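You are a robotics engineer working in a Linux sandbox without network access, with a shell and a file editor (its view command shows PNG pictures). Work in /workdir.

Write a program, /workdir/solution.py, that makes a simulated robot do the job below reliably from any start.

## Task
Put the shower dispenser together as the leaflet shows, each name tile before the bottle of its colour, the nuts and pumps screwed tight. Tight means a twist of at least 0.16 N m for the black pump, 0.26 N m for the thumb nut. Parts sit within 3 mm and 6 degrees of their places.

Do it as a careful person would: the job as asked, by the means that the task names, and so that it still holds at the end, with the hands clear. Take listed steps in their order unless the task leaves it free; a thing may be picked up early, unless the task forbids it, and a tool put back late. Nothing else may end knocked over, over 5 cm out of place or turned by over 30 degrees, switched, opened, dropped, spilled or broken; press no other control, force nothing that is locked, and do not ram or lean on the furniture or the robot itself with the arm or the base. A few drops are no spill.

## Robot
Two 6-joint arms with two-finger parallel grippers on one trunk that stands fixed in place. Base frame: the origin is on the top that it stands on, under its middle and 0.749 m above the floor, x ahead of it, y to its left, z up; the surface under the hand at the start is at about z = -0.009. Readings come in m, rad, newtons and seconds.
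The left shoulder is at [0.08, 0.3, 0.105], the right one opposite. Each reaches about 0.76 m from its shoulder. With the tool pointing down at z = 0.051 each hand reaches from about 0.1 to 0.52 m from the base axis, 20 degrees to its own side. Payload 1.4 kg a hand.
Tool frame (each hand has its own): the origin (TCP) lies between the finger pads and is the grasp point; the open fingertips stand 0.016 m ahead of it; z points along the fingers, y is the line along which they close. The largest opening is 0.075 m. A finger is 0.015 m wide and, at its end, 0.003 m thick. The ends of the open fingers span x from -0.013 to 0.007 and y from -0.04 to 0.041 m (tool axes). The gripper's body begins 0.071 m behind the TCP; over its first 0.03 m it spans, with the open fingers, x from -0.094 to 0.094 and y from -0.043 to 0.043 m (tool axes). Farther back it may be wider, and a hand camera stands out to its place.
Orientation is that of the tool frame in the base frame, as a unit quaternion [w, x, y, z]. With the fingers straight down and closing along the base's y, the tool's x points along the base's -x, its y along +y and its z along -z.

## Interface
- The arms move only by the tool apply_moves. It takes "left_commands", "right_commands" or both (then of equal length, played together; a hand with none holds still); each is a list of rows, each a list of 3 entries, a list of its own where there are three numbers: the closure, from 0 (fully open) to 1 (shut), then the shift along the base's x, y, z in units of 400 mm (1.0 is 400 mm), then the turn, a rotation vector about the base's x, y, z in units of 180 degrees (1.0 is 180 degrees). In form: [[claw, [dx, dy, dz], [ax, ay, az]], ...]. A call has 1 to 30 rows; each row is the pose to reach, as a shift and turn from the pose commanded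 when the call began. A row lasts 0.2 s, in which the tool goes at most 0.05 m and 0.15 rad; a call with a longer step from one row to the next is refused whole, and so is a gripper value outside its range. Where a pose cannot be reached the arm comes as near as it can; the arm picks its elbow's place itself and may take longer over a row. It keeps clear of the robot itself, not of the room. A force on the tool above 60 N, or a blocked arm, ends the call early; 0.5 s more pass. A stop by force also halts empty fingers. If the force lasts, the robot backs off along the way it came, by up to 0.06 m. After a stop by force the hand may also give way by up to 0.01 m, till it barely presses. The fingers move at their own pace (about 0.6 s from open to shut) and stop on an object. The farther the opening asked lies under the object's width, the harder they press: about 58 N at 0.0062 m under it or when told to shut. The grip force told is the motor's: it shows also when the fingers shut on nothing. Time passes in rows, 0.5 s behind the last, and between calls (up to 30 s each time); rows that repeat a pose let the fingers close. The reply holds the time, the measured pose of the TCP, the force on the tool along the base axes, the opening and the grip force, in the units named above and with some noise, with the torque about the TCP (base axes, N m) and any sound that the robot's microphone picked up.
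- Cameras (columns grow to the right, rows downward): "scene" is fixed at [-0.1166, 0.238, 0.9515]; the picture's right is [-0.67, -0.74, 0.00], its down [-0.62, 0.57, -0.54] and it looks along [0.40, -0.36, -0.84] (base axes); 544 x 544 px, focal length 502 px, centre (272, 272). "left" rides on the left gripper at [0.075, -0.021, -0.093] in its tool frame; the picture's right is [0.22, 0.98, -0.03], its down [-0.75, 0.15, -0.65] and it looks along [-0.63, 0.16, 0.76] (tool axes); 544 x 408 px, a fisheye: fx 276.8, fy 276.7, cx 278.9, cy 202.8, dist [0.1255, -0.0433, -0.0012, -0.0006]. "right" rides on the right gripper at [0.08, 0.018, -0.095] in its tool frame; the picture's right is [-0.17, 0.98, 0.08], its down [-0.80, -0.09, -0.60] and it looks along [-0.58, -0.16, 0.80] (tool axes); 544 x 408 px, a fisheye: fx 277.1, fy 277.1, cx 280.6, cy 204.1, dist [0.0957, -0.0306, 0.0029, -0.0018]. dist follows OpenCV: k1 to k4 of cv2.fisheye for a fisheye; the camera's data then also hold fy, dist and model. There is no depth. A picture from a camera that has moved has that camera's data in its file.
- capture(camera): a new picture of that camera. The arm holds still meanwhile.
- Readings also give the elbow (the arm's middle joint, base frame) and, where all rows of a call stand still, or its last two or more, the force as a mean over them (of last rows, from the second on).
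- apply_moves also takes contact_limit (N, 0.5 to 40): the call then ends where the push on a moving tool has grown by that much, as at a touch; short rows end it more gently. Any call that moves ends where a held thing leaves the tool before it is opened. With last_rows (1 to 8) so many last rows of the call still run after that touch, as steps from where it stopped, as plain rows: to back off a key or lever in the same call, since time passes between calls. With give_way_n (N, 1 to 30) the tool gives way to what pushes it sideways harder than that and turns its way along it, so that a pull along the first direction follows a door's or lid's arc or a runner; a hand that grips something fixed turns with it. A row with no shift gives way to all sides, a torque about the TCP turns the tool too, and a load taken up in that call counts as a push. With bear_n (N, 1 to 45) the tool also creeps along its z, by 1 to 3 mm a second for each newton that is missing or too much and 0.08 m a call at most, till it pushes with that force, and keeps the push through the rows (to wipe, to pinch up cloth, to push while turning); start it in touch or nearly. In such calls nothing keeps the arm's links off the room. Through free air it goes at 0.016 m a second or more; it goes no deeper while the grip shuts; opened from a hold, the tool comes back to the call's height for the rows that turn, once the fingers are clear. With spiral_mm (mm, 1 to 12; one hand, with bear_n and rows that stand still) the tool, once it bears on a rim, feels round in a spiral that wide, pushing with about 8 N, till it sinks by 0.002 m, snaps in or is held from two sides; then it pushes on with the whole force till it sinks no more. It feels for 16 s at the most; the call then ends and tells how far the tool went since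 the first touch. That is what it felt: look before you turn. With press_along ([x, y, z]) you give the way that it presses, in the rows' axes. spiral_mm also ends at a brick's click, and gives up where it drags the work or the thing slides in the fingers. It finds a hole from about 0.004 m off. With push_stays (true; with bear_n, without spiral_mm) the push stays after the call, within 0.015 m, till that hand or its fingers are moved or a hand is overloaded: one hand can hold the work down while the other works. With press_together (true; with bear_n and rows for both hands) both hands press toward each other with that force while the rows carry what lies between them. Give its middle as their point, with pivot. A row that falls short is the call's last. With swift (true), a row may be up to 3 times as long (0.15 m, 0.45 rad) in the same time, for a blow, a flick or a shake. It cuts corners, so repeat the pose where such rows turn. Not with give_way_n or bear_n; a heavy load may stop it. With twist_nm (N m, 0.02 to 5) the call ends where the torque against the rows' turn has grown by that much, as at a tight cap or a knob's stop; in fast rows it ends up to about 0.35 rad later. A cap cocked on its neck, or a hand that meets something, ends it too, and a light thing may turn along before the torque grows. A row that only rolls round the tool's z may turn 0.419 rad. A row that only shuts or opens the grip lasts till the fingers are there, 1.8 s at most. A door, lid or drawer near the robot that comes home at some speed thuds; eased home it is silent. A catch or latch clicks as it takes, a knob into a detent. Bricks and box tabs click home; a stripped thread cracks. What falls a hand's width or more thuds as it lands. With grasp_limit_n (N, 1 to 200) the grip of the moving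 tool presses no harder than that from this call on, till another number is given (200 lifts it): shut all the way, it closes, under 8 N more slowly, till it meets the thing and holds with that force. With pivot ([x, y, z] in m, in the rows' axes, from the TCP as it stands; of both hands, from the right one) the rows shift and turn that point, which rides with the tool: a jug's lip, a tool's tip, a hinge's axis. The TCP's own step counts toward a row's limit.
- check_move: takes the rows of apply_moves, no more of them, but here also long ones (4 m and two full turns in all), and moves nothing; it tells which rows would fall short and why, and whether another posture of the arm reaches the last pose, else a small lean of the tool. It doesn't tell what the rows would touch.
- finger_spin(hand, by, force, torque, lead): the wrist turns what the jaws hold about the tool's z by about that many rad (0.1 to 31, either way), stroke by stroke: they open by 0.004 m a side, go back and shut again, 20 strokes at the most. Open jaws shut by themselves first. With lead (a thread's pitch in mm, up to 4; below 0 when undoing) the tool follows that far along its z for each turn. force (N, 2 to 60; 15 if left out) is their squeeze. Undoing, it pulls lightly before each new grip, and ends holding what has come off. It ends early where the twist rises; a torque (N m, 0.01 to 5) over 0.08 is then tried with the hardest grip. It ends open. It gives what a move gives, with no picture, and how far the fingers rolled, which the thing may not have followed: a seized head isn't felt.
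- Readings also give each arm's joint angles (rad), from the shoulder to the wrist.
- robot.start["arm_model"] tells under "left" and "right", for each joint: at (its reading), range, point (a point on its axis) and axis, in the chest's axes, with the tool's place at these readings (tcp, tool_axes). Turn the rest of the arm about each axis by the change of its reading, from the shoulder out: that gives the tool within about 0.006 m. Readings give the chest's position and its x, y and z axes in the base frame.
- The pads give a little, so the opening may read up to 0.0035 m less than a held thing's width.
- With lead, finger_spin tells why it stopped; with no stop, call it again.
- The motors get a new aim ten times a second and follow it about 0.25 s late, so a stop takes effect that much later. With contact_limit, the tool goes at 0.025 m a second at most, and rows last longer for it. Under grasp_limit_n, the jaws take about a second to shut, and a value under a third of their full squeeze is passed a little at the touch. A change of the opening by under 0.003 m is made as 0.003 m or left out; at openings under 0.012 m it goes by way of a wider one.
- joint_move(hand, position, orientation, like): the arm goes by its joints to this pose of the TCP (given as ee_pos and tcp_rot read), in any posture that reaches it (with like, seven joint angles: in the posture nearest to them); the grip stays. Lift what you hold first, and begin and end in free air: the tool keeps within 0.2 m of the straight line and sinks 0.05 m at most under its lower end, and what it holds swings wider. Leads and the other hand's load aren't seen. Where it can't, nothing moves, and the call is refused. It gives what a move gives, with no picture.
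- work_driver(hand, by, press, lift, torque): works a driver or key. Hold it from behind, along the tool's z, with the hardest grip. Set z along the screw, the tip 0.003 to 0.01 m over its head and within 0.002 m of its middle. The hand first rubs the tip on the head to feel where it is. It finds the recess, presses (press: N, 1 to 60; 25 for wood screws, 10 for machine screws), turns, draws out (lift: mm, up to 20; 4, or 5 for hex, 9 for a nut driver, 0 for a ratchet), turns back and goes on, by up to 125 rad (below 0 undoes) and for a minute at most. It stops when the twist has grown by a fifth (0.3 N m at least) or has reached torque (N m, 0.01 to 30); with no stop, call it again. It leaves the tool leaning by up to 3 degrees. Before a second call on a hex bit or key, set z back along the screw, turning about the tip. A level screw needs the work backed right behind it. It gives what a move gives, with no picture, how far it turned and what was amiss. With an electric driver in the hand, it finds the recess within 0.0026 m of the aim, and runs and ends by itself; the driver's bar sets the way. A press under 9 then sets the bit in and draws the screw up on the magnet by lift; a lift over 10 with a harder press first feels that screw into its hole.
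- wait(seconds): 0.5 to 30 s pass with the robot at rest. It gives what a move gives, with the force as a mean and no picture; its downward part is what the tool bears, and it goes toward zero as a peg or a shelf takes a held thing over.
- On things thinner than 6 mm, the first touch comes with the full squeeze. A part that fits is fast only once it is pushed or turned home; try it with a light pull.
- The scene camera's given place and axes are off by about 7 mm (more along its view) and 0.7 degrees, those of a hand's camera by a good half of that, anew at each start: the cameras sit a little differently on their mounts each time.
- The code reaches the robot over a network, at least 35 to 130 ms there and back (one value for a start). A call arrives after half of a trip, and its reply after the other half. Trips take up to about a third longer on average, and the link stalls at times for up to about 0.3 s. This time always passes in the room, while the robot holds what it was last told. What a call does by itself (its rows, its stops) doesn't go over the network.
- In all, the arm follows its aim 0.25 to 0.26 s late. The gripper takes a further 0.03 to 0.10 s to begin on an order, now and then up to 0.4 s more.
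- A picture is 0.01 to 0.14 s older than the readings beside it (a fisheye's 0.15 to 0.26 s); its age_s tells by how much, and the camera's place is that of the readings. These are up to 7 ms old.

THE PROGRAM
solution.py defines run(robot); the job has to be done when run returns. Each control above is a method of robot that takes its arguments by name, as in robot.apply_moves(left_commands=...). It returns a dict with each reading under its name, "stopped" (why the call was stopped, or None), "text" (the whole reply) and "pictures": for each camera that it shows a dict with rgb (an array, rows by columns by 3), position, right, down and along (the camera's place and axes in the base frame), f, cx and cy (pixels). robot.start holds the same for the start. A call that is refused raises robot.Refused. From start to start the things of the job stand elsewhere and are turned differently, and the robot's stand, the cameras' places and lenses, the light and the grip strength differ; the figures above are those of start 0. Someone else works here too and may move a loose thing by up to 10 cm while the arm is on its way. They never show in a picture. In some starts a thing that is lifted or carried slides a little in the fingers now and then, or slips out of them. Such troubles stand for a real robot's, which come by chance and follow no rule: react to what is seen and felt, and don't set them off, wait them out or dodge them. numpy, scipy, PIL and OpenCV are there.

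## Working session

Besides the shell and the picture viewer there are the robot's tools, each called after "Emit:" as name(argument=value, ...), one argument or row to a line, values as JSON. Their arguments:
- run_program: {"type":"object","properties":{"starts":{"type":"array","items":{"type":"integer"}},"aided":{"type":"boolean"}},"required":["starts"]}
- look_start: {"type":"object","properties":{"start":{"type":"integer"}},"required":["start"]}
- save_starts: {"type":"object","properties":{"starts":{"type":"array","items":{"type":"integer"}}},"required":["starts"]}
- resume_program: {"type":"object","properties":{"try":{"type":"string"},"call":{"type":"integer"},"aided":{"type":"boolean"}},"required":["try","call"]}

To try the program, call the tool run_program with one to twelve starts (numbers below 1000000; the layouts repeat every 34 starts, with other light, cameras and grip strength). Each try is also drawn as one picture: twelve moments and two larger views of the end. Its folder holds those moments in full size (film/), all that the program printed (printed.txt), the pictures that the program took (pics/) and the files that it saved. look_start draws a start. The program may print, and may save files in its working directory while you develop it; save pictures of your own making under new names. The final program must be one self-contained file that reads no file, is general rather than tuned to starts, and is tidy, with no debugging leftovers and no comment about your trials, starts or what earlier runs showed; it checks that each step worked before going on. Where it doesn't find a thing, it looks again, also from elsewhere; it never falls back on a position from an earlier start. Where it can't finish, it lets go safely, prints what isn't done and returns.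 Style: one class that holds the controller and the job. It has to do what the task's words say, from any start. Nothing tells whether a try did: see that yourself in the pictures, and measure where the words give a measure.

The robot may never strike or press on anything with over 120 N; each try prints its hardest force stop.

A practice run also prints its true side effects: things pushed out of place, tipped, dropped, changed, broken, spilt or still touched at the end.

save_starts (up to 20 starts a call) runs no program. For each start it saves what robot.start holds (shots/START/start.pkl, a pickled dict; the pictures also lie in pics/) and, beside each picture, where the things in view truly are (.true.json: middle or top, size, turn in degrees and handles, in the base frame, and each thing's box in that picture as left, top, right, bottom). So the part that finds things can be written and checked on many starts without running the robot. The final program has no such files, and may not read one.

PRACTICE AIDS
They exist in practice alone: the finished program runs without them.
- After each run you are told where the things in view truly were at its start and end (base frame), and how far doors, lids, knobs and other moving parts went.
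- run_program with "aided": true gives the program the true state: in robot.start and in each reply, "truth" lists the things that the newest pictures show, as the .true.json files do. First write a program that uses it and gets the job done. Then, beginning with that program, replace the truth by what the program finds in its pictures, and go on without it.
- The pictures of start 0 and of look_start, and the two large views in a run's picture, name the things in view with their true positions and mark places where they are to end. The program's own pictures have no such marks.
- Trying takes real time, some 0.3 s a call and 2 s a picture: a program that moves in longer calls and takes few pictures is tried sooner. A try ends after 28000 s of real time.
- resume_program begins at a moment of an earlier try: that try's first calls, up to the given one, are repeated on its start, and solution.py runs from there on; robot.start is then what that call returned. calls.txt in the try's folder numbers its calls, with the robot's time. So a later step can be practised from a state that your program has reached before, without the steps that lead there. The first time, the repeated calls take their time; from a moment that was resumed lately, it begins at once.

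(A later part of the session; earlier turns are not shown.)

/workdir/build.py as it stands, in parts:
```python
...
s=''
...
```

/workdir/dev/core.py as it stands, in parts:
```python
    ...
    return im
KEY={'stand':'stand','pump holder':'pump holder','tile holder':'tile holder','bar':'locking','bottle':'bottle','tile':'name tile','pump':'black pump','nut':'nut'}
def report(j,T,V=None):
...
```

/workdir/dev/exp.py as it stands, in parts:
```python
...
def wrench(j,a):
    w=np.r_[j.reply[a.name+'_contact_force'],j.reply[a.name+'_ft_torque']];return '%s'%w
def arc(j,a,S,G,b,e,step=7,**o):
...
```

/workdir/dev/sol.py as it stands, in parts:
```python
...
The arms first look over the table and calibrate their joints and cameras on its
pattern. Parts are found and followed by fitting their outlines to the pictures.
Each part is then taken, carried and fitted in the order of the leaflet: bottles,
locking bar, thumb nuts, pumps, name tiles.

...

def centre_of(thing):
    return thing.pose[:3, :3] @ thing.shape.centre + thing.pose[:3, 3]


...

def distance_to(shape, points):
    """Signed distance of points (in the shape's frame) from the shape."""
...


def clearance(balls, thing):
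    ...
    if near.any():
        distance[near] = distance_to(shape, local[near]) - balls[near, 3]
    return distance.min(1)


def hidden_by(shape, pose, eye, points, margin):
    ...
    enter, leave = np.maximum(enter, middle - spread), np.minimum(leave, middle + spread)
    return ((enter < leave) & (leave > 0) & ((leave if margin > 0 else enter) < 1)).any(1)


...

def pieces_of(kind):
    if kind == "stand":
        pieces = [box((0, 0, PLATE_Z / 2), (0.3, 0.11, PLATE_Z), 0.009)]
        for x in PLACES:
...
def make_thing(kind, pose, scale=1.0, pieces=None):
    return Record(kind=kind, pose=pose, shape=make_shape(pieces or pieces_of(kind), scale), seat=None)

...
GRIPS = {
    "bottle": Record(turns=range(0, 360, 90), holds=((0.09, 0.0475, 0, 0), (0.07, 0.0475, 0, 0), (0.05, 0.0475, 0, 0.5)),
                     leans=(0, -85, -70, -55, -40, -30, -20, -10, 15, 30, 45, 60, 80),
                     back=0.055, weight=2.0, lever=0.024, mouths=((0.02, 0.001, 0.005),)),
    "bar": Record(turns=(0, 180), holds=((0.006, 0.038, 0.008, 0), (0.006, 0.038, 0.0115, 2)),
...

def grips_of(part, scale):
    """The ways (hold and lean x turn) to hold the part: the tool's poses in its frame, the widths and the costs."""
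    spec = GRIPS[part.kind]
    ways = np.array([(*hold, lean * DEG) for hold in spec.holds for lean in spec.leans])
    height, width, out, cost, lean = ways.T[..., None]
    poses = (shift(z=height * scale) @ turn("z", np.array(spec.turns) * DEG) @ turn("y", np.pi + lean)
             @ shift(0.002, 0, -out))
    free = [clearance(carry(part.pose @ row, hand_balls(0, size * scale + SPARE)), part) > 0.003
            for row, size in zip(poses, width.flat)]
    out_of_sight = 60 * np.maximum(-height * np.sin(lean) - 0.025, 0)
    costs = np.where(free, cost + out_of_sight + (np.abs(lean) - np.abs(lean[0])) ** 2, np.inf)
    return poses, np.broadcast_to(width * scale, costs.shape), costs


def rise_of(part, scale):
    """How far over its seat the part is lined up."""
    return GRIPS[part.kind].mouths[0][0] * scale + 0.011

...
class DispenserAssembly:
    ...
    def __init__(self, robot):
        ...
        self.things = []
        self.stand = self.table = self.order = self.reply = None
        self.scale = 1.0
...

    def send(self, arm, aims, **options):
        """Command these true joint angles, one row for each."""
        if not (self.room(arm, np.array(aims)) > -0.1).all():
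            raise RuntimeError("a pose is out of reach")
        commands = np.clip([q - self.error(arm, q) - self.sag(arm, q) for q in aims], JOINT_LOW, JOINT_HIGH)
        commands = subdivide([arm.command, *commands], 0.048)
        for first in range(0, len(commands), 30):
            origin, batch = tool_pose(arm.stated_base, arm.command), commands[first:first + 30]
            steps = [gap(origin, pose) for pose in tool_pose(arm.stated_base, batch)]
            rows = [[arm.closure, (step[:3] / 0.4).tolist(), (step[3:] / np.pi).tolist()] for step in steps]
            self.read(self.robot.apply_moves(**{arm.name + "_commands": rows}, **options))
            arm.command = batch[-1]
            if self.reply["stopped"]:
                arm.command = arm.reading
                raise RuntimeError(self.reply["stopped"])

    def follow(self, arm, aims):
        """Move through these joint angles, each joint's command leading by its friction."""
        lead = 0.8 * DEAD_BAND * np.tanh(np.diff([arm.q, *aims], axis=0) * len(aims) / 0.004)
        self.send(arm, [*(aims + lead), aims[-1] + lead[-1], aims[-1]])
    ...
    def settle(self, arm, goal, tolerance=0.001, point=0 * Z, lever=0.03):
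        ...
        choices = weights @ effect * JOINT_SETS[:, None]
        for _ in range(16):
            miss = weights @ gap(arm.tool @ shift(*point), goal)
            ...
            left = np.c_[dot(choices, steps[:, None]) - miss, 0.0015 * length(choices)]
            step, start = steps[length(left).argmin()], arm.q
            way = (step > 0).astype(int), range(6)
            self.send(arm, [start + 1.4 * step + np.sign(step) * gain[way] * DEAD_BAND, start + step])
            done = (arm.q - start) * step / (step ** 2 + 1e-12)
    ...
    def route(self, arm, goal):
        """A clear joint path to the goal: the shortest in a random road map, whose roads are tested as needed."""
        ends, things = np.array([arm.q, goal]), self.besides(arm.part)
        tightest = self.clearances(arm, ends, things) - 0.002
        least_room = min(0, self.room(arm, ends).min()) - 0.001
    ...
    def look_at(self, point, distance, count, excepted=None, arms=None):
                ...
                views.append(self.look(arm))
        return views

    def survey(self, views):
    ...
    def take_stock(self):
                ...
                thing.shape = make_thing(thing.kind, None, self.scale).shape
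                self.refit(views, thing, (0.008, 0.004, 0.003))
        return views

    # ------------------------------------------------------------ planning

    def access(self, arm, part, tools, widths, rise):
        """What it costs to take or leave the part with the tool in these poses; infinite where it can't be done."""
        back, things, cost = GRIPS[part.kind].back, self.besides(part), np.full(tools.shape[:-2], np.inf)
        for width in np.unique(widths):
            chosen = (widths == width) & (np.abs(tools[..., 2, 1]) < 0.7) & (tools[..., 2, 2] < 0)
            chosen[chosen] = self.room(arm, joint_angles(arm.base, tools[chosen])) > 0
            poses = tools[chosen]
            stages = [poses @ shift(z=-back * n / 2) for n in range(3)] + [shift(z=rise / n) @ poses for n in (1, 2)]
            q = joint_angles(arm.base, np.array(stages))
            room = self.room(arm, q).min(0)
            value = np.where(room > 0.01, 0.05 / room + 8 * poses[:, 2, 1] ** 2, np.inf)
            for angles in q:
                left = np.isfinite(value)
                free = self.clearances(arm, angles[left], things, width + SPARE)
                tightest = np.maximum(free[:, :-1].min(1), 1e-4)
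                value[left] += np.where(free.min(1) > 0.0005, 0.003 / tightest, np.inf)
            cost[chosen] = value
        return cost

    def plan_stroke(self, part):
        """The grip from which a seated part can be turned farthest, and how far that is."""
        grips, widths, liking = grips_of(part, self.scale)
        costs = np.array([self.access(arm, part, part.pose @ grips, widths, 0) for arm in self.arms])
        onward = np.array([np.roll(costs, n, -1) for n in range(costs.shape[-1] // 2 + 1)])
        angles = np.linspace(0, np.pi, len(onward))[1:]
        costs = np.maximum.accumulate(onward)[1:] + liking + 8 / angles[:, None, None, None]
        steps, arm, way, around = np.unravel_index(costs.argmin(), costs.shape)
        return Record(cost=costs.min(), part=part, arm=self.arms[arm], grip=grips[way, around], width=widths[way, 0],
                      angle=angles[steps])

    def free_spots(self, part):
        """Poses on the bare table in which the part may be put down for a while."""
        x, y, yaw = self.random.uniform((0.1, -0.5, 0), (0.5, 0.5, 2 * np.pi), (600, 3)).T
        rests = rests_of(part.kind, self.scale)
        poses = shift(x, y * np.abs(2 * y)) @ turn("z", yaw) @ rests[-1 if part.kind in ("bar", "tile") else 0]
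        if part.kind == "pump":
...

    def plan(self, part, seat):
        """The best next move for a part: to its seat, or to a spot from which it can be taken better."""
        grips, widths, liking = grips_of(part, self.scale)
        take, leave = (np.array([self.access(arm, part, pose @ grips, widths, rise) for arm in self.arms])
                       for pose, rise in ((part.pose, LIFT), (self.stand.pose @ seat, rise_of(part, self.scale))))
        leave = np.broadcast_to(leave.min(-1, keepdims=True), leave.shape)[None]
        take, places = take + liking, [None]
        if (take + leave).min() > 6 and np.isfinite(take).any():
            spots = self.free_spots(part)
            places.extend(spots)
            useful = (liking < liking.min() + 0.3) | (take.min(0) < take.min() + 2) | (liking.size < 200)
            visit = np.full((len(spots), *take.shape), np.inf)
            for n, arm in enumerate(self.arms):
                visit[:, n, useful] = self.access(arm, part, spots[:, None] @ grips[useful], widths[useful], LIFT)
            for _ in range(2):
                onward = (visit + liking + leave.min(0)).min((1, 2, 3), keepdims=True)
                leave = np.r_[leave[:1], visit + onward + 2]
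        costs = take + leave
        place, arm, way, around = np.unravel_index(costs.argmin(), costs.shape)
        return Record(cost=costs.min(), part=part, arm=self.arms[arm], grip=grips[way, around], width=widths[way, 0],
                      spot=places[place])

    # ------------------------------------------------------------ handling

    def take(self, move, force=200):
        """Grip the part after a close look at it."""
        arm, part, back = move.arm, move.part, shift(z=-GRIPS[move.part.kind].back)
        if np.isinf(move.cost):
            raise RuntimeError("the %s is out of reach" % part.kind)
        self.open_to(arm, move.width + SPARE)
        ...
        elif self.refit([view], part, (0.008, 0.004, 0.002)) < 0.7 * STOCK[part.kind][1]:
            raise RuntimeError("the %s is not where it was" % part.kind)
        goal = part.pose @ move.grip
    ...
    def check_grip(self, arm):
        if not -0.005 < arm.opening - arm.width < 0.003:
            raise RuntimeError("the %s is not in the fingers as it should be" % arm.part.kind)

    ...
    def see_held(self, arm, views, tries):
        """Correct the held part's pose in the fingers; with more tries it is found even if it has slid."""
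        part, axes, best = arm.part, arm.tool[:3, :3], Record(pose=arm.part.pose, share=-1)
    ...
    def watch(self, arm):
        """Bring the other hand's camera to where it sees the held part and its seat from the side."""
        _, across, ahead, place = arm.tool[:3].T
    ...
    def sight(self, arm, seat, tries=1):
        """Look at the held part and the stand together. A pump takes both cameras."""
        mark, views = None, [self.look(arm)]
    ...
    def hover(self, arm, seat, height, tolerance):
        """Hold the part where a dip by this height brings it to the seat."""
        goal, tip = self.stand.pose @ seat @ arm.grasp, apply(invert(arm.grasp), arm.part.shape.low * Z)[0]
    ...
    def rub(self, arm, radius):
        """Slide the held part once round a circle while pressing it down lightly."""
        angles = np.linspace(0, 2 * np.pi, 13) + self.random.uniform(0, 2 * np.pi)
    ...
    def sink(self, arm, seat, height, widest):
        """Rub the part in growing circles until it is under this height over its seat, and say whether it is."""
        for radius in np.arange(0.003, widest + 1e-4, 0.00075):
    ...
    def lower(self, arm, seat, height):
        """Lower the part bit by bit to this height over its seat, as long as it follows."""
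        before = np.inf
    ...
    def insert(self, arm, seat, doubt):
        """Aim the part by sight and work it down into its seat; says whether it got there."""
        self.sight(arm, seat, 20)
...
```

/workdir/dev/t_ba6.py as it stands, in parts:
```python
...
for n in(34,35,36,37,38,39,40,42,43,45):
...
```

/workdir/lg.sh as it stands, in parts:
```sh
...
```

View /workdir/v/a.jpg

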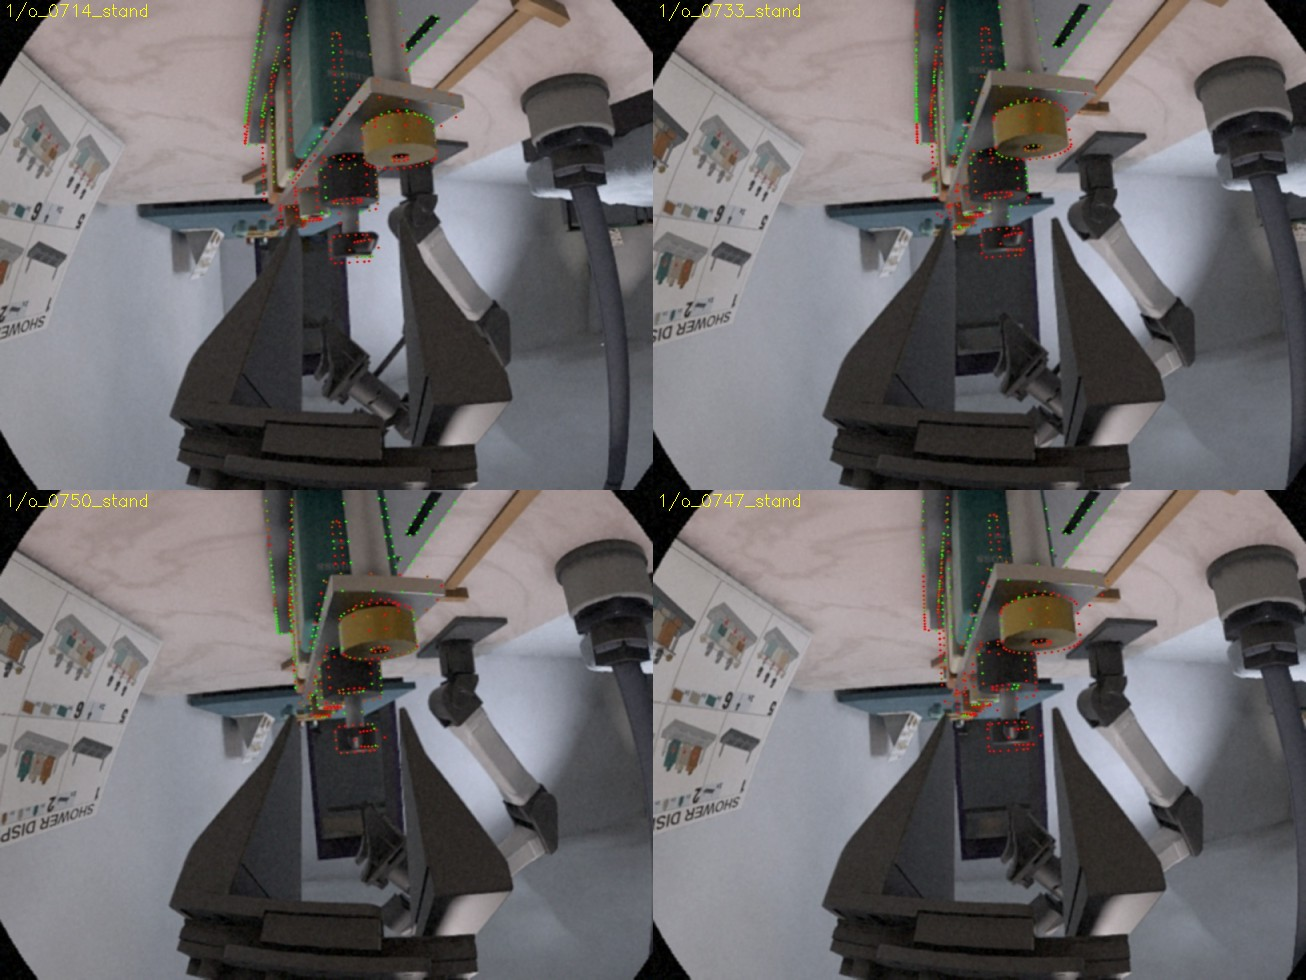

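```bash
cd /workdir/dev && python - <<'E'
from ed import *
# points deep inside a blocker are hidden too
sub('20_shapes','''    return ((enter < leave) & (leave > 0) & ((leave if margin > 0 else enter) < 1)).any(1)''',
'''    reached = np.minimum(leave, enter + 5 * max(margin, 0) / length(ray))
    return ((enter < leave) & (leave > 0) & (reached < 1)).any(1)''')
sub('20_shapes','def centre_of(','''def moved(shape, offset):
    """The shape as a piece of a larger one."""
    return shape.solids + np.r_[offset, np.zeros(4)], shape.edges + np.r_[offset, np.zeros(13)]


def centre_of(''')
sub('25_parts','''    return Record(kind=kind, pose=pose, shape=make_shape(pieces or pieces_of(kind), scale), seat=None)''',
'''    """A thing in the room. Once it is fitted, seat is its pose in the stand's frame."""
    return Record(kind=kind, pose=pose, shape=make_shape(pieces or pieces_of(kind), scale), seat=None,
                  inspected=False, failures=0, turned=0.0, tight=kind not in THREADS)''')
sub('25_parts','''

def pieces_of(''','''
# Where the parts come to rest in the stand, in the order of the leaflet.
SEATS = {"bottle": [(x, ROW_Y, FLOOR_Z) for x in PLACES], "bar": [(0, ROW_Y, POST_Z)],
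         "nut": [(x, ROW_Y, 0.1266) for x in (-POST_X, POST_X)], "pump": [(x, ROW_Y, 0.13) for x in (0, -PITCH, PITCH)],
         "tile": [(x, SLOT_Y, 0.016) for x in PLACES]}
THREADS = {"nut": Record(turns=6.9, travel=0.0066, torque=0.26), "pump": Record(turns=1.7, travel=0.005, torque=0.16)}


def pieces_of(''')
meth('45_grips','grips_of','''
def grips_of(part, scale):
    """The ways (hold and lean x turn) to hold the part: the tool's poses in its frame, the widths and the costs."""
    spec, solids = GRIPS[part.kind], part.shape.solids
    ways = np.array([(*hold, lean * DEG) for hold in spec.holds for lean in spec.leans]) * [scale, scale, 1, 1, 1]
    height, width, out, cost, lean = ways.T[..., None]
    poses = shift(z=height) @ turn("z", np.array(spec.turns) * DEG) @ turn("y", np.pi + lean) @ shift(0.002, 0, -out)
    out_of_sight = 60 * np.maximum(-height * np.sin(lean) - 0.025, 0)
    costs = np.tile(cost + out_of_sight + (np.abs(lean) - np.abs(lean[0])) ** 2, len(spec.turns))
    for row, tools, (level, size, *_) in zip(costs, poses, ways):
        whole, untouched = solids, solids[np.abs(solids[:, 2] - level) > solids[:, 5] * (solids[:, 0] == 0) - 1e-6]
        for bodies, opening, margin in ((whole, size + SPARE, 0.003), (untouched, size, 0.0048 * scale)):
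            balls = carry(tools, hand_balls(0, opening)).reshape(-1, 4)
            free = distance_to(bodies, balls[:, :3]) - balls[:, 3]
            row[free.reshape(len(row), -1).min(1) < margin] = np.inf
    return poses, np.broadcast_to(width, costs.shape), costs
''')
sub('45_grips','''    "bottle": Record(turns=range(0, 360, 90), holds=((0.09, 0.0475, 0, 0), (0.07, 0.0475, 0, 0), (0.05, 0.0475, 0, 0.5)),
''','''    "bottle": Record(turns=range(0, 360, 90),
                     holds=((0.09, 0.0475, 0, 0), (0.07, 0.0475, 0, 0), (0.05, 0.0475, 0, 0.5)),
''')
meth('20_shapes','distance_to','''
def distance_to(solids, points):
    """Signed distance of points from the solids."""
    nearest = np.full(len(points), np.inf)
    for solid in solids:
        outside = np.abs(points - solid[:3]) - solid[3:6]
        if solid[6]:
            outside = np.c_[length(points[:, :2] - solid[:2]) - solid[3], outside[:, 2]]
        nearest = np.minimum(nearest, length(np.maximum(outside, 0)) + np.minimum(outside.max(1), 0))
    return nearest
''')
sub('20_shapes','distance_to(shape, local[near])','distance_to(shape.solids, local[near])')
meth('50_motion','send','''
    def send(self, arm, aims, **options):
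        """Command these true joint angles, one row for each; says whether a limit on the twist ended the move."""
        if not (self.room(arm, np.array(aims)) > -0.1).all():
            raise RuntimeError("a pose is out of reach")
        commands = np.clip([q - self.error(arm, q) - self.sag(arm, q) for q in aims], JOINT_LOW, JOINT_HIGH)
        commands = subdivide([arm.command, *commands], 0.048)
        for first in range(0, len(commands), 30):
            origin, batch = tool_pose(arm.stated_base, arm.command), commands[first:first + 30]
            steps = [gap(origin, pose) for pose in tool_pose(arm.stated_base, batch)]
            rows = [[arm.closure, (step[:3] / 0.4).tolist(), (step[3:] / np.pi).tolist()] for step in steps]
            self.read(self.robot.apply_moves(**{arm.name + "_commands": rows}, **options))
            arm.command = arm.reading if self.reply["stopped"] else batch[-1]
            if "torque" in (self.reply["stopped"] or ""):
                return True
            if self.reply["stopped"]:
                raise RuntimeError(self.reply["stopped"])
        return False
''')
sub('50_motion','for _ in range(16):','for _ in range(12):')
sub('50_motion','''            step, start = steps[length(left).argmin()], arm.q
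''','''            step, start = steps[length(left).argmin()], arm.q
            step = step / max(1, length(step) / 0.08)
''')
sub('55_paths','''        ends, things = np.array([arm.q, goal]), self.besides(arm.part)
''','''        if not self.room(arm, goal) > -0.03:
            raise RuntimeError("a pose is out of reach")
        ends, things = np.array([arm.q, goal]), self.besides(arm.part)
''')
meth('65_planning','free_spots','''
    def free_spots(self, part, lying):
        """Poses on the bare table in which the part, found in the pose lying, may be put down for a while."""
        x, y, yaw = self.random.uniform((0.1, -0.5, 0), (0.5, 0.5, 2 * np.pi), (600, 3)).T
        rests = rests_of(part.kind, self.scale)
        poses = shift(x, y * np.abs(2 * y)) @ turn("z", yaw) @ rests[-1 if part.kind in ("bar", "tile") else 0]
        if part.kind == "pump":
            poses = poses @ turn("z", -np.arctan2(lying[2, 1], lying[2, 0]))
        points = part.shape.edges[::7, :3]
        balls = carry(poses, np.c_[points, np.full(len(points), 0.02)])
        inside = np.abs(apply(invert(self.table.pose), poses[:, :3, 3])[:, :2]) < np.array(TABLE_SIZE) / 2 - 0.1
        return poses[np.all([clearance(balls, thing) > 0 for thing in self.besides(part)], 0) & inside.all(1)][:90]
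''')
meth('65_planning','plan','''
    def plan(self, part, seat):
        """The best next move for a part: to its seat, or to a spot from which it can be taken better."""
        grips, widths, liking = grips_of(part, self.scale)
        take, fit = (np.array([self.access(arm, part, pose @ grips, widths, rise) for arm in self.arms])
                     for pose, rise in ((part.pose, LIFT), (self.stand.pose @ seat, rise_of(part, self.scale))))
        leave = np.broadcast_to(fit.min(-1, keepdims=True), fit.shape)[None]
        take, places = take + liking + self.whim(part, take.shape), [None]
        if (take + leave).min() > 6 and np.isfinite(take).any():
            spots = self.free_spots(part, part.pose)
            places.extend(spots)
            useful = (liking < liking.min() + 0.3) | (take.min(0) < take.min() + 2) | (liking.size < 200)
            visit = np.full((len(spots), *take.shape), np.inf)
            for n, arm in enumerate(self.arms):
                visit[:, n, useful] = self.access(arm, part, spots[:, None] @ grips[useful], widths[useful], LIFT)
            for _ in range(2):
                onward = (visit + liking + leave.min(0)).min((1, 2, 3), keepdims=True)
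                leave = np.r_[leave[:1], visit + onward + 2]
        costs = take + leave
        place, arm, way, around = np.unravel_index(costs.argmin(), costs.shape)
        return Record(cost=costs.min(), part=part, arm=self.arms[arm], grip=grips[way, around], width=widths[way, 0],
                      spot=places[place], seat=seat @ grips[way, fit[arm, way].argmin()] @ invert(grips[way, around]))

    def whim(self, part, shape):
        """Random costs for each arm and way, so that what has failed is tried differently."""
        return min(2 * part.failures, 6) * self.random.random(shape[:2] + (1,))
''')
sub('65_planning','''        onward = np.array([np.roll(costs''','''        costs += self.whim(part, costs.shape)
        onward = np.array([np.roll(costs''')
sub('60_seeing','''        return views
    ''' if False else '''                self.refit(views, thing, (0.008, 0.004, 0.003))
        return views''','''                self.refit(views, thing, (0.008, 0.004, 0.003))
        for kind in STOCK:
            self.search(views, kind, 2)

    def loose(self, kind):
        return [thing for thing in self.all_of(kind) if thing.seat is None]

    def fitted(self, *kinds):
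        return [thing for thing in self.things if thing.kind in kinds and thing.seat is not None]

    def inspect(self, kind):
        """Look closely at the loose parts of this kind whose poses are in doubt, and forget those that aren't there."""
        for part in self.loose(kind):
            if not part.inspected:
                views = self.look_at(centre_of(part), 0.14 + part.shape.radius, 3, part)
                part.inspected = self.refit(views, part, (0.008, 0.004, 0.002)) > 0.9 * STOCK[kind][1]
                if not part.inspected:
                    self.things = self.besides(part)

    def locate(self, kind):
        """Make sure where the parts of this kind are; look for missing ones from above, then from lower down."""
        self.inspect(kind)
        views = []
        for stage in range(4):
            if not self.missing(kind) or (self.loose(kind) and kind in THREADS):
                return
            for arm in self.arms:
                self.park(arm)
                self.open_to(arm, 0.013)
            self.survey(views)
            spots = [centre_of(thing) for thing in self.all_of("pump holder") + [self.stand]] * (stage == 1)
            spots += list(self.random.uniform((0.05, -0.65, 0), (0.6, 0.65, 0), (8 * (stage > 1), 3)))
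            for spot in spots:
                views += self.look_at(spot * [1, 1, 0] + 0.02 * Z, 0.27, 5 if stage == 1 else 2)
            self.search(views, kind, 2)
            self.inspect(kind)
        if self.missing(kind):
            raise RuntimeError("a %s is nowhere to be seen" % kind)

    def blockers(self, views, *excepted):
        """What may hide things from the views; for a single, fresh view the other hand is part of it."""
        return self.besides(*excepted) + [hand_of(self.other(view.arm)) for view in views[:len(views) == 1]]

    def fit_stand(self, views, pose, reaches):
        """The fit of the stand, together with the bottles and the bar in it, near this pose."""
        parts = self.fitted("bottle", "bar")
        shape = make_shape([moved(self.stand.shape, 0 * Z)] + [moved(part.shape, part.seat[:3, 3]) for part in parts])
        level = shift(*pose[:2, 3]) @ turn("z", yaw_of(pose))
        return fit_outline(views, shape, level, flat(reaches[0] / 3, 2 * reaches[0], 0.001, 0.002), reaches,
                           self.blockers(views, self.stand, *parts))

    def see_stand(self, views, mark=None):
        """The stand's pose as the views show it; shifted so that the mark, a part in it, fits best."""
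        fit = self.fit_stand(views, self.stand.pose, (0.006, 0.003, 0.002, 0.001))
        if fit.count > 80 and fit.share < 0.2:
            raise RuntimeError("the stand is not where it was")
        seat = mark.seat if mark else shift()
        mark = mark or self.stand
        return fit_outline(views, mark.shape, fit.pose @ seat, flat(0.0007, 0.003 * (mark is self.stand), 0),
                           (0.002, 0.001), self.blockers(views, mark)).pose @ invert(seat)

    def set_stand(self, pose):
        self.stand.pose = pose
        for part in self.fitted(*SEATS):
            part.pose = pose @ part.seat

    def relocate_stand(self):
        """Find the stand again, in case that it has been moved."""
        views, reaches = self.look_at(centre_of(self.stand), 0.3, 4, self.stand), (0.02, 0.012, 0.006, 0.003)
        fit = self.fit_stand(views, self.stand.pose, reaches)
        if fit.share < 0.45:
            self.survey(views)
            others = self.besides(self.stand, *self.fitted(*SEATS))
            poses = likely_poses(views, self.stand.shape, shift(), FACING, bare_area(self.table, others), others, 6)
            fit = max(fit, *(self.fit_stand(views, pose, reaches) for pose in poses), key=lambda fit: fit.share)
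        self.set_stand(fit.pose)''')
E
cat > ../src/70_handling.py <<'E'
    # ------------------------------------------------------------ handling

    def take(self, move):
        """Grip the part after a last look at it."""
        arm, part, back = move.arm, move.part, shift(z=-GRIPS[move.part.kind].back)
        self.move, part.inspected = move, False
        if np.isinf(move.cost):
            raise RuntimeError("the %s is out of reach" % part.kind)
        self.open_to(arm, move.width + SPARE)
        self.travel(arm, joint_angles(arm.base, part.pose @ move.grip @ back))
        views = [self.look(arm)]
        if part.seat is not None:
            self.set_stand(self.see_stand(views, part))
        elif self.refit(views, part, (0.008, 0.004, 0.002)) < 0.7 * STOCK[part.kind][1]:
            raise RuntimeError("the %s is not where it was" % part.kind)
        move.origin, goal = part.pose, part.pose @ move.grip
        self.settle(arm, goal @ back, 0.002)
        self.glide(arm, goal)
        self.settle(arm, goal)
        if length(gap(arm.tool, goal)[:3]) > 0.005:
            self.glide(arm, goal @ back)
            raise RuntimeError("something keeps the fingers from the %s" % part.kind)
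        slack = gap(invert(move.grip), invert(arm.tool) @ part.pose) * [1, 0, 1, 0, 1, 0]
        arm.part, arm.width, arm.grasp = part, move.width, invert(nudge(invert(move.grip), slack))
        self.open_to(arm, 0)
        self.check_grip(arm)

    def holds(self, arm):
        return -min(0.005, 0.8 * arm.width) < arm.opening - arm.width < 0.003

    def check_grip(self, arm):
        if not self.holds(arm):
            raise RuntimeError("the %s is not in the fingers as it should be" % arm.part.kind)

    def edge_away(self, arm, goal):
        """Glide toward the goal as far as the arm reaches and comes no nearer to anything than it should."""
        q = np.r_[[arm.q], joint_angles(arm.base, between(arm.tool, goal, 0.008))]
        free = self.clearances(arm, q, self.besides(arm.part))
        fine = (self.room(arm, q) > -0.06) & (free > np.minimum(free[0], 0) - 0.004).all(1)
        if fine[1]:
            self.follow(arm, q[1:][np.logical_and.accumulate(fine[1:])])

    def let_go(self, arm):
        part, arm.part = arm.part, None
        self.open_to(arm, max(arm.width, arm.opening) + SPARE)
        self.edge_away(arm, arm.tool @ shift(z=-GRIPS[part.kind].back))

    def see_held(self, arm, views, tries):
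        """Correct the held part's pose in the fingers; with more tries it is found even if it has slid."""
        self.check_grip(arm)
        part, axes, best = arm.part, arm.tool[:3, :3], Record(pose=arm.part.pose, share=-1)
        steps = np.kron(np.eye(2), axes)
        steps[:3, 3:] = np.cross(axes.T, part.pose[:3, 3] - arm.tool[:3, 3]).T
        spread = steps * [0.001, 0.0005, 0.001, 0.01, 0.02, 0.012]
        for n in range(tries):
            slide = spread @ (self.random.normal(0, 3.5, 6) * (self.random.random(6) < 0.4)) * (n > 0)
            fit = fit_outline(views, part.shape, nudge(best.pose, slide), spread, (0.004, 0.002, 0.001),
                              self.besides(part))
            if fit.share > best.share + 0.04:
                best = fit
        part.pose, arm.grasp = best.pose, invert(best.pose) @ arm.tool
        return best.share

    def put_down(self, arm, spot):
        self.travel(arm, joint_angles(arm.base, shift(z=LIFT) @ spot @ arm.grasp))
        if arm.part.kind != "pump":
            self.see_held(arm, [self.look(arm)], 12)
        self.glide(arm, shift(z=-0.002) @ spot @ arm.grasp, 0.005)
        self.let_go(arm)

    def watch(self, arm):
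        """Bring the other hand's camera to where it sees the held part and its seat from the side."""
        _, across, ahead, place = arm.tool[:3].T
        _, other, q = self.viewpoint(self.other(arm), place - 0.07 * Z, 0.23,
                                     lambda ways: -4 * np.abs(ways @ across) - ways @ ahead, [hand_of(arm)])
        if q is not None:
            self.open_to(other, 0.013)
            self.travel(other, q)

    def sight(self, arm, seat, tries=1):
        """Look at the held part and the stand together. A pump takes both cameras."""
        mark, views = None, [self.look(arm)]
        if arm.part.kind == "pump":
            mark = min(self.fitted("bottle"), key=lambda bottle: abs(bottle.seat[0, 3] - seat[0, 3]))
            views.append(self.look(self.other(arm)))
        self.set_stand(self.see_stand(views[:1], mark))
        for view in views[1:]:
            view.pose = self.stand.pose @ invert(self.see_stand([view], mark)) @ view.pose
        self.see_held(arm, views, tries)

    def height_over(self, arm, seat):
        return (invert(self.stand.pose @ seat) @ arm.part.pose)[2, 3]

    def hover(self, arm, seat, height, tolerance):
        """Hold the part where a dip by this height brings it to the seat."""
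        goal, tip = self.stand.pose @ seat @ arm.grasp, apply(invert(arm.grasp), arm.part.shape.low * Z)[0]
        q = joint_angles(arm.base, goal)
        if not self.room(arm, q) > -0.04:
            raise RuntimeError("the seat is out of reach with this grip")
        q[1] += height / jacobian(arm.base, q, goal[:3, 3])[2, 1]
        self.settle(arm, tool_pose(arm.base, q), tolerance, tip, GRIPS[arm.part.kind].lever)

    def rub(self, arm, radius):
        """Slide the held part once round a circle while pressing it down lightly."""
        angles = np.linspace(0, 2 * np.pi, 13) + self.random.uniform(0, 2 * np.pi)
        aims = joint_angles(arm.base, shift(radius * np.cos(angles), radius * np.sin(angles)) @ arm.tool)
        aims = np.array([*aims, arm.q, arm.q])
        lead = 0.8 * DEAD_BAND * np.tanh(np.diff([arm.q, *aims], axis=0) / 0.0007)
        self.send(arm, aims + lead - RUB_FORCE * jacobian(arm.base, arm.q, arm.part.pose[:3, 3])[2] / STIFFNESS)

    def sink(self, arm, seat, height, widest):
        """Rub the part in growing circles until it is under this height over its seat, and say whether it is."""
        for radius in np.arange(0.003, widest + 1e-4, 0.00075):
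            if self.height_over(arm, seat) > height:
                self.rub(arm, radius)
        return self.height_over(arm, seat) <= height

    def lower(self, arm, seat, height):
        """Lower the part bit by bit to this height over its seat, as long as it follows."""
        before = np.inf
        while height + 0.001 < self.height_over(arm, seat) < before - 0.002:
            before = self.height_over(arm, seat)
            self.glide(arm, self.stand.pose @ seat @ shift(z=max(before - 0.016, height)) @ arm.grasp, 0.005)

    def insert(self, arm, seat, doubt):
        """Aim the part by sight and work it down into its seat; says whether it got there."""
        if arm.part.kind == "pump":
            self.watch(arm)
        self.sight(arm, seat, 20)
        for n, (mouth, play, widest) in enumerate(GRIPS[arm.part.kind].mouths):
            mouth *= self.scale
            aim = seat @ shift(*self.random.normal(size=2) * doubt * play, mouth)
            if n:
                self.park(self.other(arm))
                self.lower(arm, seat, mouth + 0.005)
                if self.height_over(arm, seat) > mouth + 0.015:
                    return False
            else:
                self.hover(arm, aim, 0.006, 0.001)
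                self.sight(arm, seat)
            if self.height_over(arm, seat) > mouth:
                self.hover(arm, aim, 0.004, play / 2 + 0.001 * n)
                self.dip(arm, self.height_over(arm, seat) - mouth + 0.008)
            if not self.sink(arm, seat, max(mouth - 0.004, mouth / 2), widest):
                return False
        self.lower(arm, seat, -0.003)
        return self.sink(arm, seat, 0.0045, 0.005)

    def withdraw(self, arm, seat):
        """Raise the held part out of its seat."""
        depth = rise_of(arm.part, self.scale) - self.height_over(arm, seat)
        if depth > 0 and length(gap(self.stand.pose @ seat, arm.part.pose)[:2]) < 0.03:
            self.edge_away(arm, shift(z=depth + 0.002) @ arm.tool)

    def fit(self, arm, seat):
        """Carry the held part to its seat, put it in and see that it is there."""
        part = arm.part
        self.travel(arm, joint_angles(arm.base, shift(z=rise_of(part, self.scale)) @ self.stand.pose @ seat @ arm.grasp))
        for doubt in (0, 0.3, 0.6, 0.8):
            if self.insert(arm, seat, doubt):
                self.let_go(arm)
                part.seat = seat
                return self.confirm(part)
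            self.withdraw(arm, seat)
        raise RuntimeError("the %s does not go in" % part.kind)

    def confirm(self, part):
        """Check that the part sits in its seat; if it doesn't, it counts as loose again."""
        views = []
        for _ in range(2):
            views += self.look_at(apply(part.pose, part.shape.high * Z)[0], 0.13 + part.shape.radius, 2, part)
            self.set_stand(self.see_stand(views))
            fit = fit_outline(views, part.shape, part.pose, flat(0.002, 0.03, 0.003, 0.02), (0.008, 0.004, 0.002),
                              self.besides(part))
            miss = gap(part.pose, fit.pose)
            if fit.share > 0.7 * STOCK[part.kind][1] and length(miss[:3]) < 0.004 and length(miss[3:5]) < 6 * DEG:
                return
        part.pose, part.seat = fit.pose, None
        raise RuntimeError("the %s does not sit in its place" % part.kind)

    def stroke(self, move):
        """Grip the seated part, turn it clockwise and let go; says whether the twist that it needs was reached."""
        arm, part, thread = move.arm, move.part, THREADS[move.part.kind]
        self.take(move)
        start, axis = arm.tool, shift(*part.pose[:3, 3])
        angles = np.linspace(0, move.angle, int(move.angle / 0.11) + 2)
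        aims = joint_angles(arm.base, axis @ turn("z", -angles) @ invert(axis) @ start)
        aims = aims[np.logical_and.accumulate(self.room(arm, aims) > -0.03)]
        if len(aims) < 2:
            raise RuntimeError("the wrist can't turn the %s from here" % part.kind)
        lead = 0.8 * DEAD_BAND * np.tanh(np.diff(aims, axis=0) / 0.0033)
        resisted = self.send(arm, aims[1:] + lead, twist_nm=TWIST_MARGIN * thread.torque)
        turned = (0.5 - yaw_of(arm.tool @ invert(start))) % (2 * np.pi) - 0.5
        shares = np.minimum([part.turned, part.turned + turned], 2 * np.pi * thread.turns) / (2 * np.pi * thread.turns)
        part.seat = part.seat @ self.scaled(0, 0, thread.travel * (shares[0] - shares[1]))
        part.seat = part.seat @ turn("z", -turned * (part.kind == "pump"))
        part.turned += turned
        self.let_go(arm)
        self.set_stand(self.stand.pose)
        return resisted

    def screw(self, part):
        """Turn the seated part until it has run down its thread and has twice resisted with the twist asked for."""
        run_down, resisted = 2 * np.pi * THREADS[part.kind].turns, 0
        move = self.plan_stroke(part)
        for _ in range(60):
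            resisted = (resisted + 1) * self.stroke(move)
            if resisted > 1 or part.turned > run_down + 4 * np.pi * (part.failures + 1):
                break
            if part.kind == "pump":
                move = self.plan_stroke(part)
        self.confirm(part)
        part.tight = resisted > 1 and (part.turned > 0.75 * run_down or part.failures > 2)
        if not part.tight:
            raise RuntimeError("the %s does not come tight as it should" % part.kind)
E
cat > ../src/80_job.py <<'E'
    # ------------------------------------------------------------ the steps

    def choices(self, kind):
        """The loose parts of this kind, each with the seat that it would go to next."""
        seats = [self.scaled(*place) for place in SEATS[kind]]
        if kind in ("bottle", "tile"):
            by_colour = sorted(self.all_of(kind), key=lambda part: part.redness)
            return [(part, seats[place]) for part, place in zip(by_colour, self.order) if part.seat is None]
        empty = [seat for seat in seats if all(abs(part.seat[0, 3] - seat[0, 3]) > 0.01 for part in self.fitted(kind))]
        return [(part, seat) for part in self.loose(kind) for seat in empty[:1 if len(empty) > 2 else 2]]

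    def left_to_do(self, kind):
        return len(SEATS[kind]) - sum(part.tight for part in self.fitted(kind))

    def advance(self, kind):
        """Do the next thing for the parts of this kind."""
        for part in self.fitted(kind):
            if not part.tight:
                return self.screw(part)
        self.locate(kind)
        for arm in self.arms:
            self.park(arm)
        move = min((self.plan(part, seat) for part, seat in self.choices(kind)), key=lambda move: move.cost)
        self.take(move)
        self.glide(move.arm, shift(z=LIFT) @ move.arm.tool)
        if move.spot is None:
            return self.fit(move.arm, move.seat)
        return self.put_down(move.arm, move.spot)

    def free_hands(self):
        """Put down what a hand still carries, or let go of what it grips."""
        for arm in self.arms:
            part = arm.part
            if not part:
                continue
            lifted = length(gap(self.move.origin, part.pose)[:3]) > 0.008
            if part.seat is None and lifted and self.holds(arm):
                self.withdraw(arm, self.move.seat)
                spots = np.r_[[self.move.origin], self.free_spots(part, self.move.origin)]
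                costs = self.access(arm, part, spots @ arm.grasp, arm.width, LIFT) + self.random.random(len(spots))
                self.put_down(arm, spots[np.argmin(np.r_[99, costs[1:]])])
            else:
                self.let_go(arm)
                if part.seat is None and lifted:
                    self.things = self.besides(part)

    def complete(self, kind):
        """Fit all parts of this kind, taking up the work anew after each mishap."""
        mishaps, upset = 0, False
        for _ in range(40):
            if not self.left_to_do(kind):
                return
            try:
                if upset:
                    self.free_hands()
                    self.relocate_stand()
                upset, self.move = False, None
                self.advance(kind)
            except (RuntimeError, self.robot.Refused) as mishap:
                print("Mishap:", mishap)
                mishaps, upset = mishaps + (1 if self.move else 4), True
                if self.move:
                    self.move.part.failures += 1
                if mishaps > 11:
                    break
        raise RuntimeError("giving up on the %ss" % kind)

    def run(self):
        """Do the job, leave the hands clear and say what isn't done."""
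        steps = [self.take_stock] + [functools.partial(self.complete, kind) for kind in SEATS]
        for stage in (steps, [self.free_hands], *([functools.partial(self.park, arm)] for arm in self.arms)):
            try:
                for step in stage:
                    step()
            except (RuntimeError, self.robot.Refused) as reason:
                print("Stopped:", reason)
        undone = ["%d x %s" % (self.left_to_do(kind), kind) for kind in SEATS if self.left_to_do(kind)]
        print("Not done: " + ", ".join(undone) if undone else "The dispenser is assembled.")


def run(robot):
    DispenserAssembly(robot).run()
E
cat > harness.py <<'E'
from core import *
import traceback
class Rec:
    """robot proxy: counts calls, logs them to log.txt, keeps truth"""
    def __init__(s,r,n=0): s.r=r;s.start=r.start;s.Refused=r.Refused;s.n=n;s.T={};s.f=open('log.txt','a',buffering=1);s.note(r.start);s.clock=0
    def note(s,o):
        for t in o.get('truth') or []:
            for k in list(s.T):
                if k[0]==t['name'] and (t['name'] not in('black pump','thumb nut') or length(np.array(k[1])-t['centre'])<.02):
                    if length(np.array(k[1])-t['centre'])>.004 and any(w in k[0] for w in('holder','rest','leaflet','stand')): s.log('   MOVED',k[0],k[1],t['centre'],'call',s.n)
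                    del s.T[k]
        for t in o.get('truth') or []: s.T[t['name'],tuple(t['centre'])]=t
        if 'truth' in o: s.now=o['truth']
    def log(s,*a): print(*a,file=s.f)
    def __getattr__(s,k):
        def f(**kw):
            if os.path.exists('/workdir/STOP'): raise SystemExit
            s.n+=1;o=getattr(s.r,k)(**kw);s.note(o);s.clock=o.get('clock',s.clock)
            x=[l for l in o.get('text','').split('\n') if l and not l.startswith(('left_','right_','clock','chest','left joints','right joints'))]
            x=[l for l in x if k!='capture' and not (l.startswith('Ran ') and len(l)<22) and 'joints allow' not in l and 'torque grew' not in l]
            if x: s.log('   #%d'%s.n,k,' | '.join(x)[:400])
            F=max(length(np.array(o.get(a+'_contact_force',[0.]))) for a in('left','right'))
            if F>14: s.log('   FORCE %.0f call %d'%(F,s.n))
            return o
        return f
def fmt(g): return '[%s | %s]'%(' '.join('%.1f'%x for x in g[:3]*1e3),' '.join('%.1f'%x for x in g[3:]/DEG))
class Job(DispenserAssembly):
    quick=False
    def log(s,*a): s.robot.log('%d t%.0f'%(s.robot.n,s.robot.clock),*a)
    def save(s,tag,extra=None):
        r=s.robot;s.robot=None;s.reply={k:v for k,v in s.reply.items() if k!='pictures'};s.extra=extra
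        pickle.dump((s,r.n,r.T),open('ck_%04d_%s.pkl'%(r.n,tag),'wb'));s.robot=r;s.extra=None
    def shot(s,view,things,tag):
        im=gam(cv2.resize(np.ascontiguousarray(view.rgb[...,::-1]),None,fx=1.5,fy=1.5,interpolation=cv2.INTER_CUBIC))
        for th in things:
            t=outline(view,th.shape,th.pose,s.besides(th))
            for p,a in zip(t.pixels,agreement(t)): cv2.circle(im,tuple(np.round((1.5*p+.25)*4).astype(int)),4,(0,int(255*a),int(255*(1-a))),-1,cv2.LINE_AA,2)
        cv2.imwrite('o_%04d_%s.jpg'%(s.robot.n,tag),im)
    def off(s,th):
        T=[t for t in getattr(s.robot,'now',[]) if KEY[th.kind] in t['name']]
        if not T: return ''
        t=min(T,key=lambda t:length(centre_of(th)[:2]-t['centre'][:2]));return 'true off %.0f tilt %.0f/%.0f'%(1e3*length(centre_of(th)[:2]-t['centre'][:2]),t['tilt'],np.arccos(min(th.pose[2,2],1))/DEG)
    def refit(s,views,thing,*a,**k):
        p=thing.pose;r=super().refit(views,thing,*a,**k)
        if 0<len(views)<4:
            s.log('refit%d'%len(views),thing.kind,'%.2f'%r,fmt(gap(p,thing.pose)),s.off(thing))
            for i,v in enumerate(views):
                if len(views)==1 or r<.5: s.shot(v,[thing],'refit%d'%i)
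        return r
    def see_held(s,arm,views,*a):
        p=arm.part.pose;r=super().see_held(arm,views,*a);T=invert(arm.tool);s.log('held %.2f'%r,fmt(gap(T@p,T@arm.part.pose)))
        for v,tag in zip(views,('held','side')): s.shot(v,[t for t in s.things if t is s.stand or t.seat is not None or t is arm.part],tag)
        return r
    def fit_stand(s,views,*a):
        r=super().fit_stand(views,*a);s.log('stand%d %.2f n%d'%(len(views),r.share,r.count),fmt(gap(s.stand.pose,r.pose)),'z %.1f'%(r.pose[2,3]*1e3))
        if r.share<.3 and r.count>60: p=s.stand.pose;s.set_stand(r.pose);s.shot(views[0],[t for t in s.things if t is s.stand or t.seat is not None],'stand');s.set_stand(p)
        return r
    def settle(s,arm,goal,tolerance=.001,point=0*Z,*a):
        n=s.robot.n;P=shift(*point);g=gap(goal@P,arm.tool@P);super().settle(arm,goal,tolerance,point,*a);s.log('settle',s.robot.n-n,fmt(g),'->',fmt(gap(goal@P,arm.tool@P)))
    def over(s,arm,seat,tag,fresh=True):
        if fresh and s.robot.T: s.look(arm)
        s.log(tag,fmt(gap(seat,invert(s.stand.pose)@arm.part.pose)),s.truth(KEY[arm.part.kind],seat))
    def sight(s,arm,seat,*a):
        super().sight(arm,seat,*a);s.over(arm,seat,'OVER',False)
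    def sink(s,arm,seat,*a):
        s.over(arm,seat,'touch');n=s.robot.n;r=super().sink(arm,seat,*a)
        if s.robot.n>n: s.over(arm,seat,'rubbed %d %s'%(s.robot.n-n,r))
        return r
    def insert(s,arm,*a):
        r=super().insert(arm,*a)
        if not r: s.log('RETRY',arm.part.kind)
        return r
    def take(s,m,*a):
        s.log('take' if hasattr(m,'angle') else 'TAKE',m.part.kind,m.arm.name,'cost %.1f lean %.0f w%.0f'%(m.cost,np.arctan2(m.grip[2,0],-m.grip[2,2])/DEG,m.width*1e3),m.part.pose[:3,3],'angle %.0f'%(m.angle/DEG) if hasattr(m,'angle') else 'spot %s'%m.spot[:2,3] if m.spot is not None else '')
        if not hasattr(m,'angle'): s.save('take',m)
        super().take(m,*a);s.log('width %.1f of %.1f'%(m.arm.opening*1e3,m.width*1e3))
    def stroke(s,m):
        r=super().stroke(m);s.log('stroke',m.part.kind,'%.2f'%(m.part.turned/2/np.pi),'RESISTED'*r,s.truth(KEY[m.part.kind],m.part.seat));return r
    def screw(s,part):
        if s.quick and part.kind=='nut':
            m=s.plan_stroke(part);s.stroke(m);s.stroke(m);part.tight=True;return
        super().screw(part);s.log('TIGHT',part.kind,'%.2f'%(part.turned/2/np.pi))
    def confirm(s,part):
        seat=part.seat
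        try: super().confirm(part)
        finally: s.log('SEATED' if part.seat is not None else 'UNSEATED',s.truth(KEY[part.kind],seat),'want foot %.0f'%(1e3*(seat[2,3]+part.shape.low[2])))
    def advance(s,kind):
        try: super().advance(kind)
        except Exception as e: s.log('MISHAP',kind,e,'@',' '.join(f.name for f in traceback.extract_tb(e.__traceback__) if f.filename.endswith('sol.py')));s.save('mishap');raise
    def free_hands(s):
        try: super().free_hands()
        except Exception as e: s.log('MISHAP free',e);s.save('mishap');raise
    def search(s,views,kind,*a):
        n=s.missing(kind);super().search(views,kind,*a)
        if n and (s.missing(kind) or s.stocked): s.log('SEARCH',kind,len(views),'missing',n,'->',s.missing(kind))
        if n and s.stocked: s.save('search',views)
    stocked=False
    def take_stock(s):
        super().take_stock();s.stocked=True;s.save('stock');s.log('STOCK s=%.3f cpu %.0f'%(s.scale,time.process_time()),s.order,report(s,list(s.robot.T.values())) if s.robot.T else '')
    def run(s):
        try: super().run()
        finally: s.log('END cpu %.0f'%time.process_time(),{k:s.left_to_do(k) for k in SEATS if s.left_to_do(k)});s.save('end')
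    def truth(s,name,seat):
        """true pose in the true stand's frame (mm), relative to the seat"""
        T=list(s.robot.T.values());st=[t for t in T if 'stand' in t['name']];N=[t for t in getattr(s.robot,'now',[]) if name in t['name']]
        if not st or not N: return ''
        st=st[0];S=invert(shift(*st['centre'][:2],st['foot_top_z'][0])@turn('z',st['yaw']*DEG)@shift(*seat[:2,3]));P=lambda t:apply(S,np.array([t['centre']]))[0,:2]
        t=min(N,key=lambda t:length(P(t)));return '%s (%.0f %.0f) foot %.0f yaw %.0f tilt %.0f'%(t['name'].replace('name ',''),*P(t)*1e3,1e3*(t['foot_top_z'][0]-st['foot_top_z'][0]),t['yaw']-st['yaw'],t['tilt'])
def load(ck): return pickle.load(open(sorted(glob.glob('/workdir/runs/'+ck))[0],'rb'))
def begin(robot,ck=None):
    if ck is None: return Job(Rec(robot))
    j,n,T=load(ck);j.robot=Rec(robot,n);j.robot.T=T
    return j
E
python - <<'E'
from ed import *
sub('50_motion','self.stand = self.table = self.order = self.reply = None','self.stand = self.table = self.order = self.reply = self.move = None')
E
cd .. && python build.py && cat > solution.py <<'E'
import sys
sys.path.insert(0,'/workdir/dev')
from harness import *
def run(robot):
    j=begin(robot);j.quick=True;j.run()
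E
df -h /workdir | tail -1; du -sh runs; cat dev/t_p3.py dev/t_det.py dev/prep.py
```

```text
1716 lines; long: [1576]
/dev/vda        252G  3.0G   79G   4% /
1.2G	runs
from harness import *
j,n,T=pickle.load(open(glob.glob('../runs/011_start1/ck_199*')[0],'rb'))
for k,seats in(('pump',[(x,ROW_Y,.132) for x in PLACES]),('tile',[(x,SLOT_Y,.018) for x in PLACES])):
  for p in j.all_of(k):
    print(k,p.pose[:3,3],p.pose[:3,2],p.pose[:3,0])
    for s in seats:
        t0=time.time();S=j.stand.pose@j.scaled(*s);m=j.plan(p,S);g,l=grips_of(p,j.scale)
        print('   ',m.arm.name,'%.1f'%m.cost,m.spot is not None,'%.0f'%(np.arcsin(m.grip[2,0])/DEG),'%.1fs'%(time.time()-t0),[ (j.access(a,p,S@g,GRIPS[k].rise).min(1)).round(0)[:8] for a in j.arms])
    print([ ((j.access(a,p,p.pose@g,.025)+l).min(1)).round(0) for a in j.arms])
from core import *
for n in sys.argv[1:]:
    V,T=pickle.load(open(f'../data/{n}.pkl','rb'));t0=time.time()
    j=DispenserAssembly.__new__(DispenserAssembly);j.arms=[V[0].arm,V[-1].arm];j.find_stand(V);j.scale=j.stand.shape.radius/make_thing('stand',None).shape.radius
    t1=time.time();f=fit_leaflet(V,j.table,j.things);L=make_thing('leaflet',f.pose,f.factor);c=colour_order(best_views(V,L,j.things),L,j.things);j.things.append(L);t2=time.time()
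    for k in STOCK: j.search(V,k,1+(k=='pump holder'))
    print(n,'%.1f %.1f %.1f'%(t1-t0,t2-t1,time.time()-t2),'%.2f'%f.share,[x[0] for x in c],report(j,T,V))
    print('   red',[np.sort([redness_at(best_views(V,th,j.besides(th)),apply(th.pose,th.shape.centre+np.array([(-0.4, 0, 0.2), (0, 0, 0.25), (0.4, 0, 0.2)])*th.shape.high),j.besides(th)) for th in j.all_of(k)]).round(2).tolist() for k in('bottle','tile')])
"""convert run-010 surveys -> /workdir/data/N.pkl = (views, truth)"""
from core import *
import sol
cv2.setNumThreads(1)
q=np.array([.3,.2,1.2,1,.5,.7]);print(np.abs(error_terms(q,1)-sol.error_terms(1,q,1)).max())
for f in sorted(glob.glob('../runs/010_*/survey.pkl')):
    n=f.split('start')[1].split('/')[0];j,V,T=pickle.load(open(f,'rb'));t=time.time()
    for a in j.arms:
        a.stated_base=shift(.06,.3*a.side,.105);a.stated_camera=a.mount;set_trim(a,TRIM_MEAN)
        for v in V:
            if v.side==a.side: v.arm=a;v.opening=a.opening;v.pose=tool_pose(a.base,v.reading+v.terms@a.trim[:13])@a.camera
    m=calibrate(j.arms,V,(32,10,3));print(n,m,'%.1fs'%(time.time()-t),*[a.trim[19:]*1e3 for a in j.arms])
    pickle.dump((V,T),open(f'../data/{n}.pkl','wb'))
```

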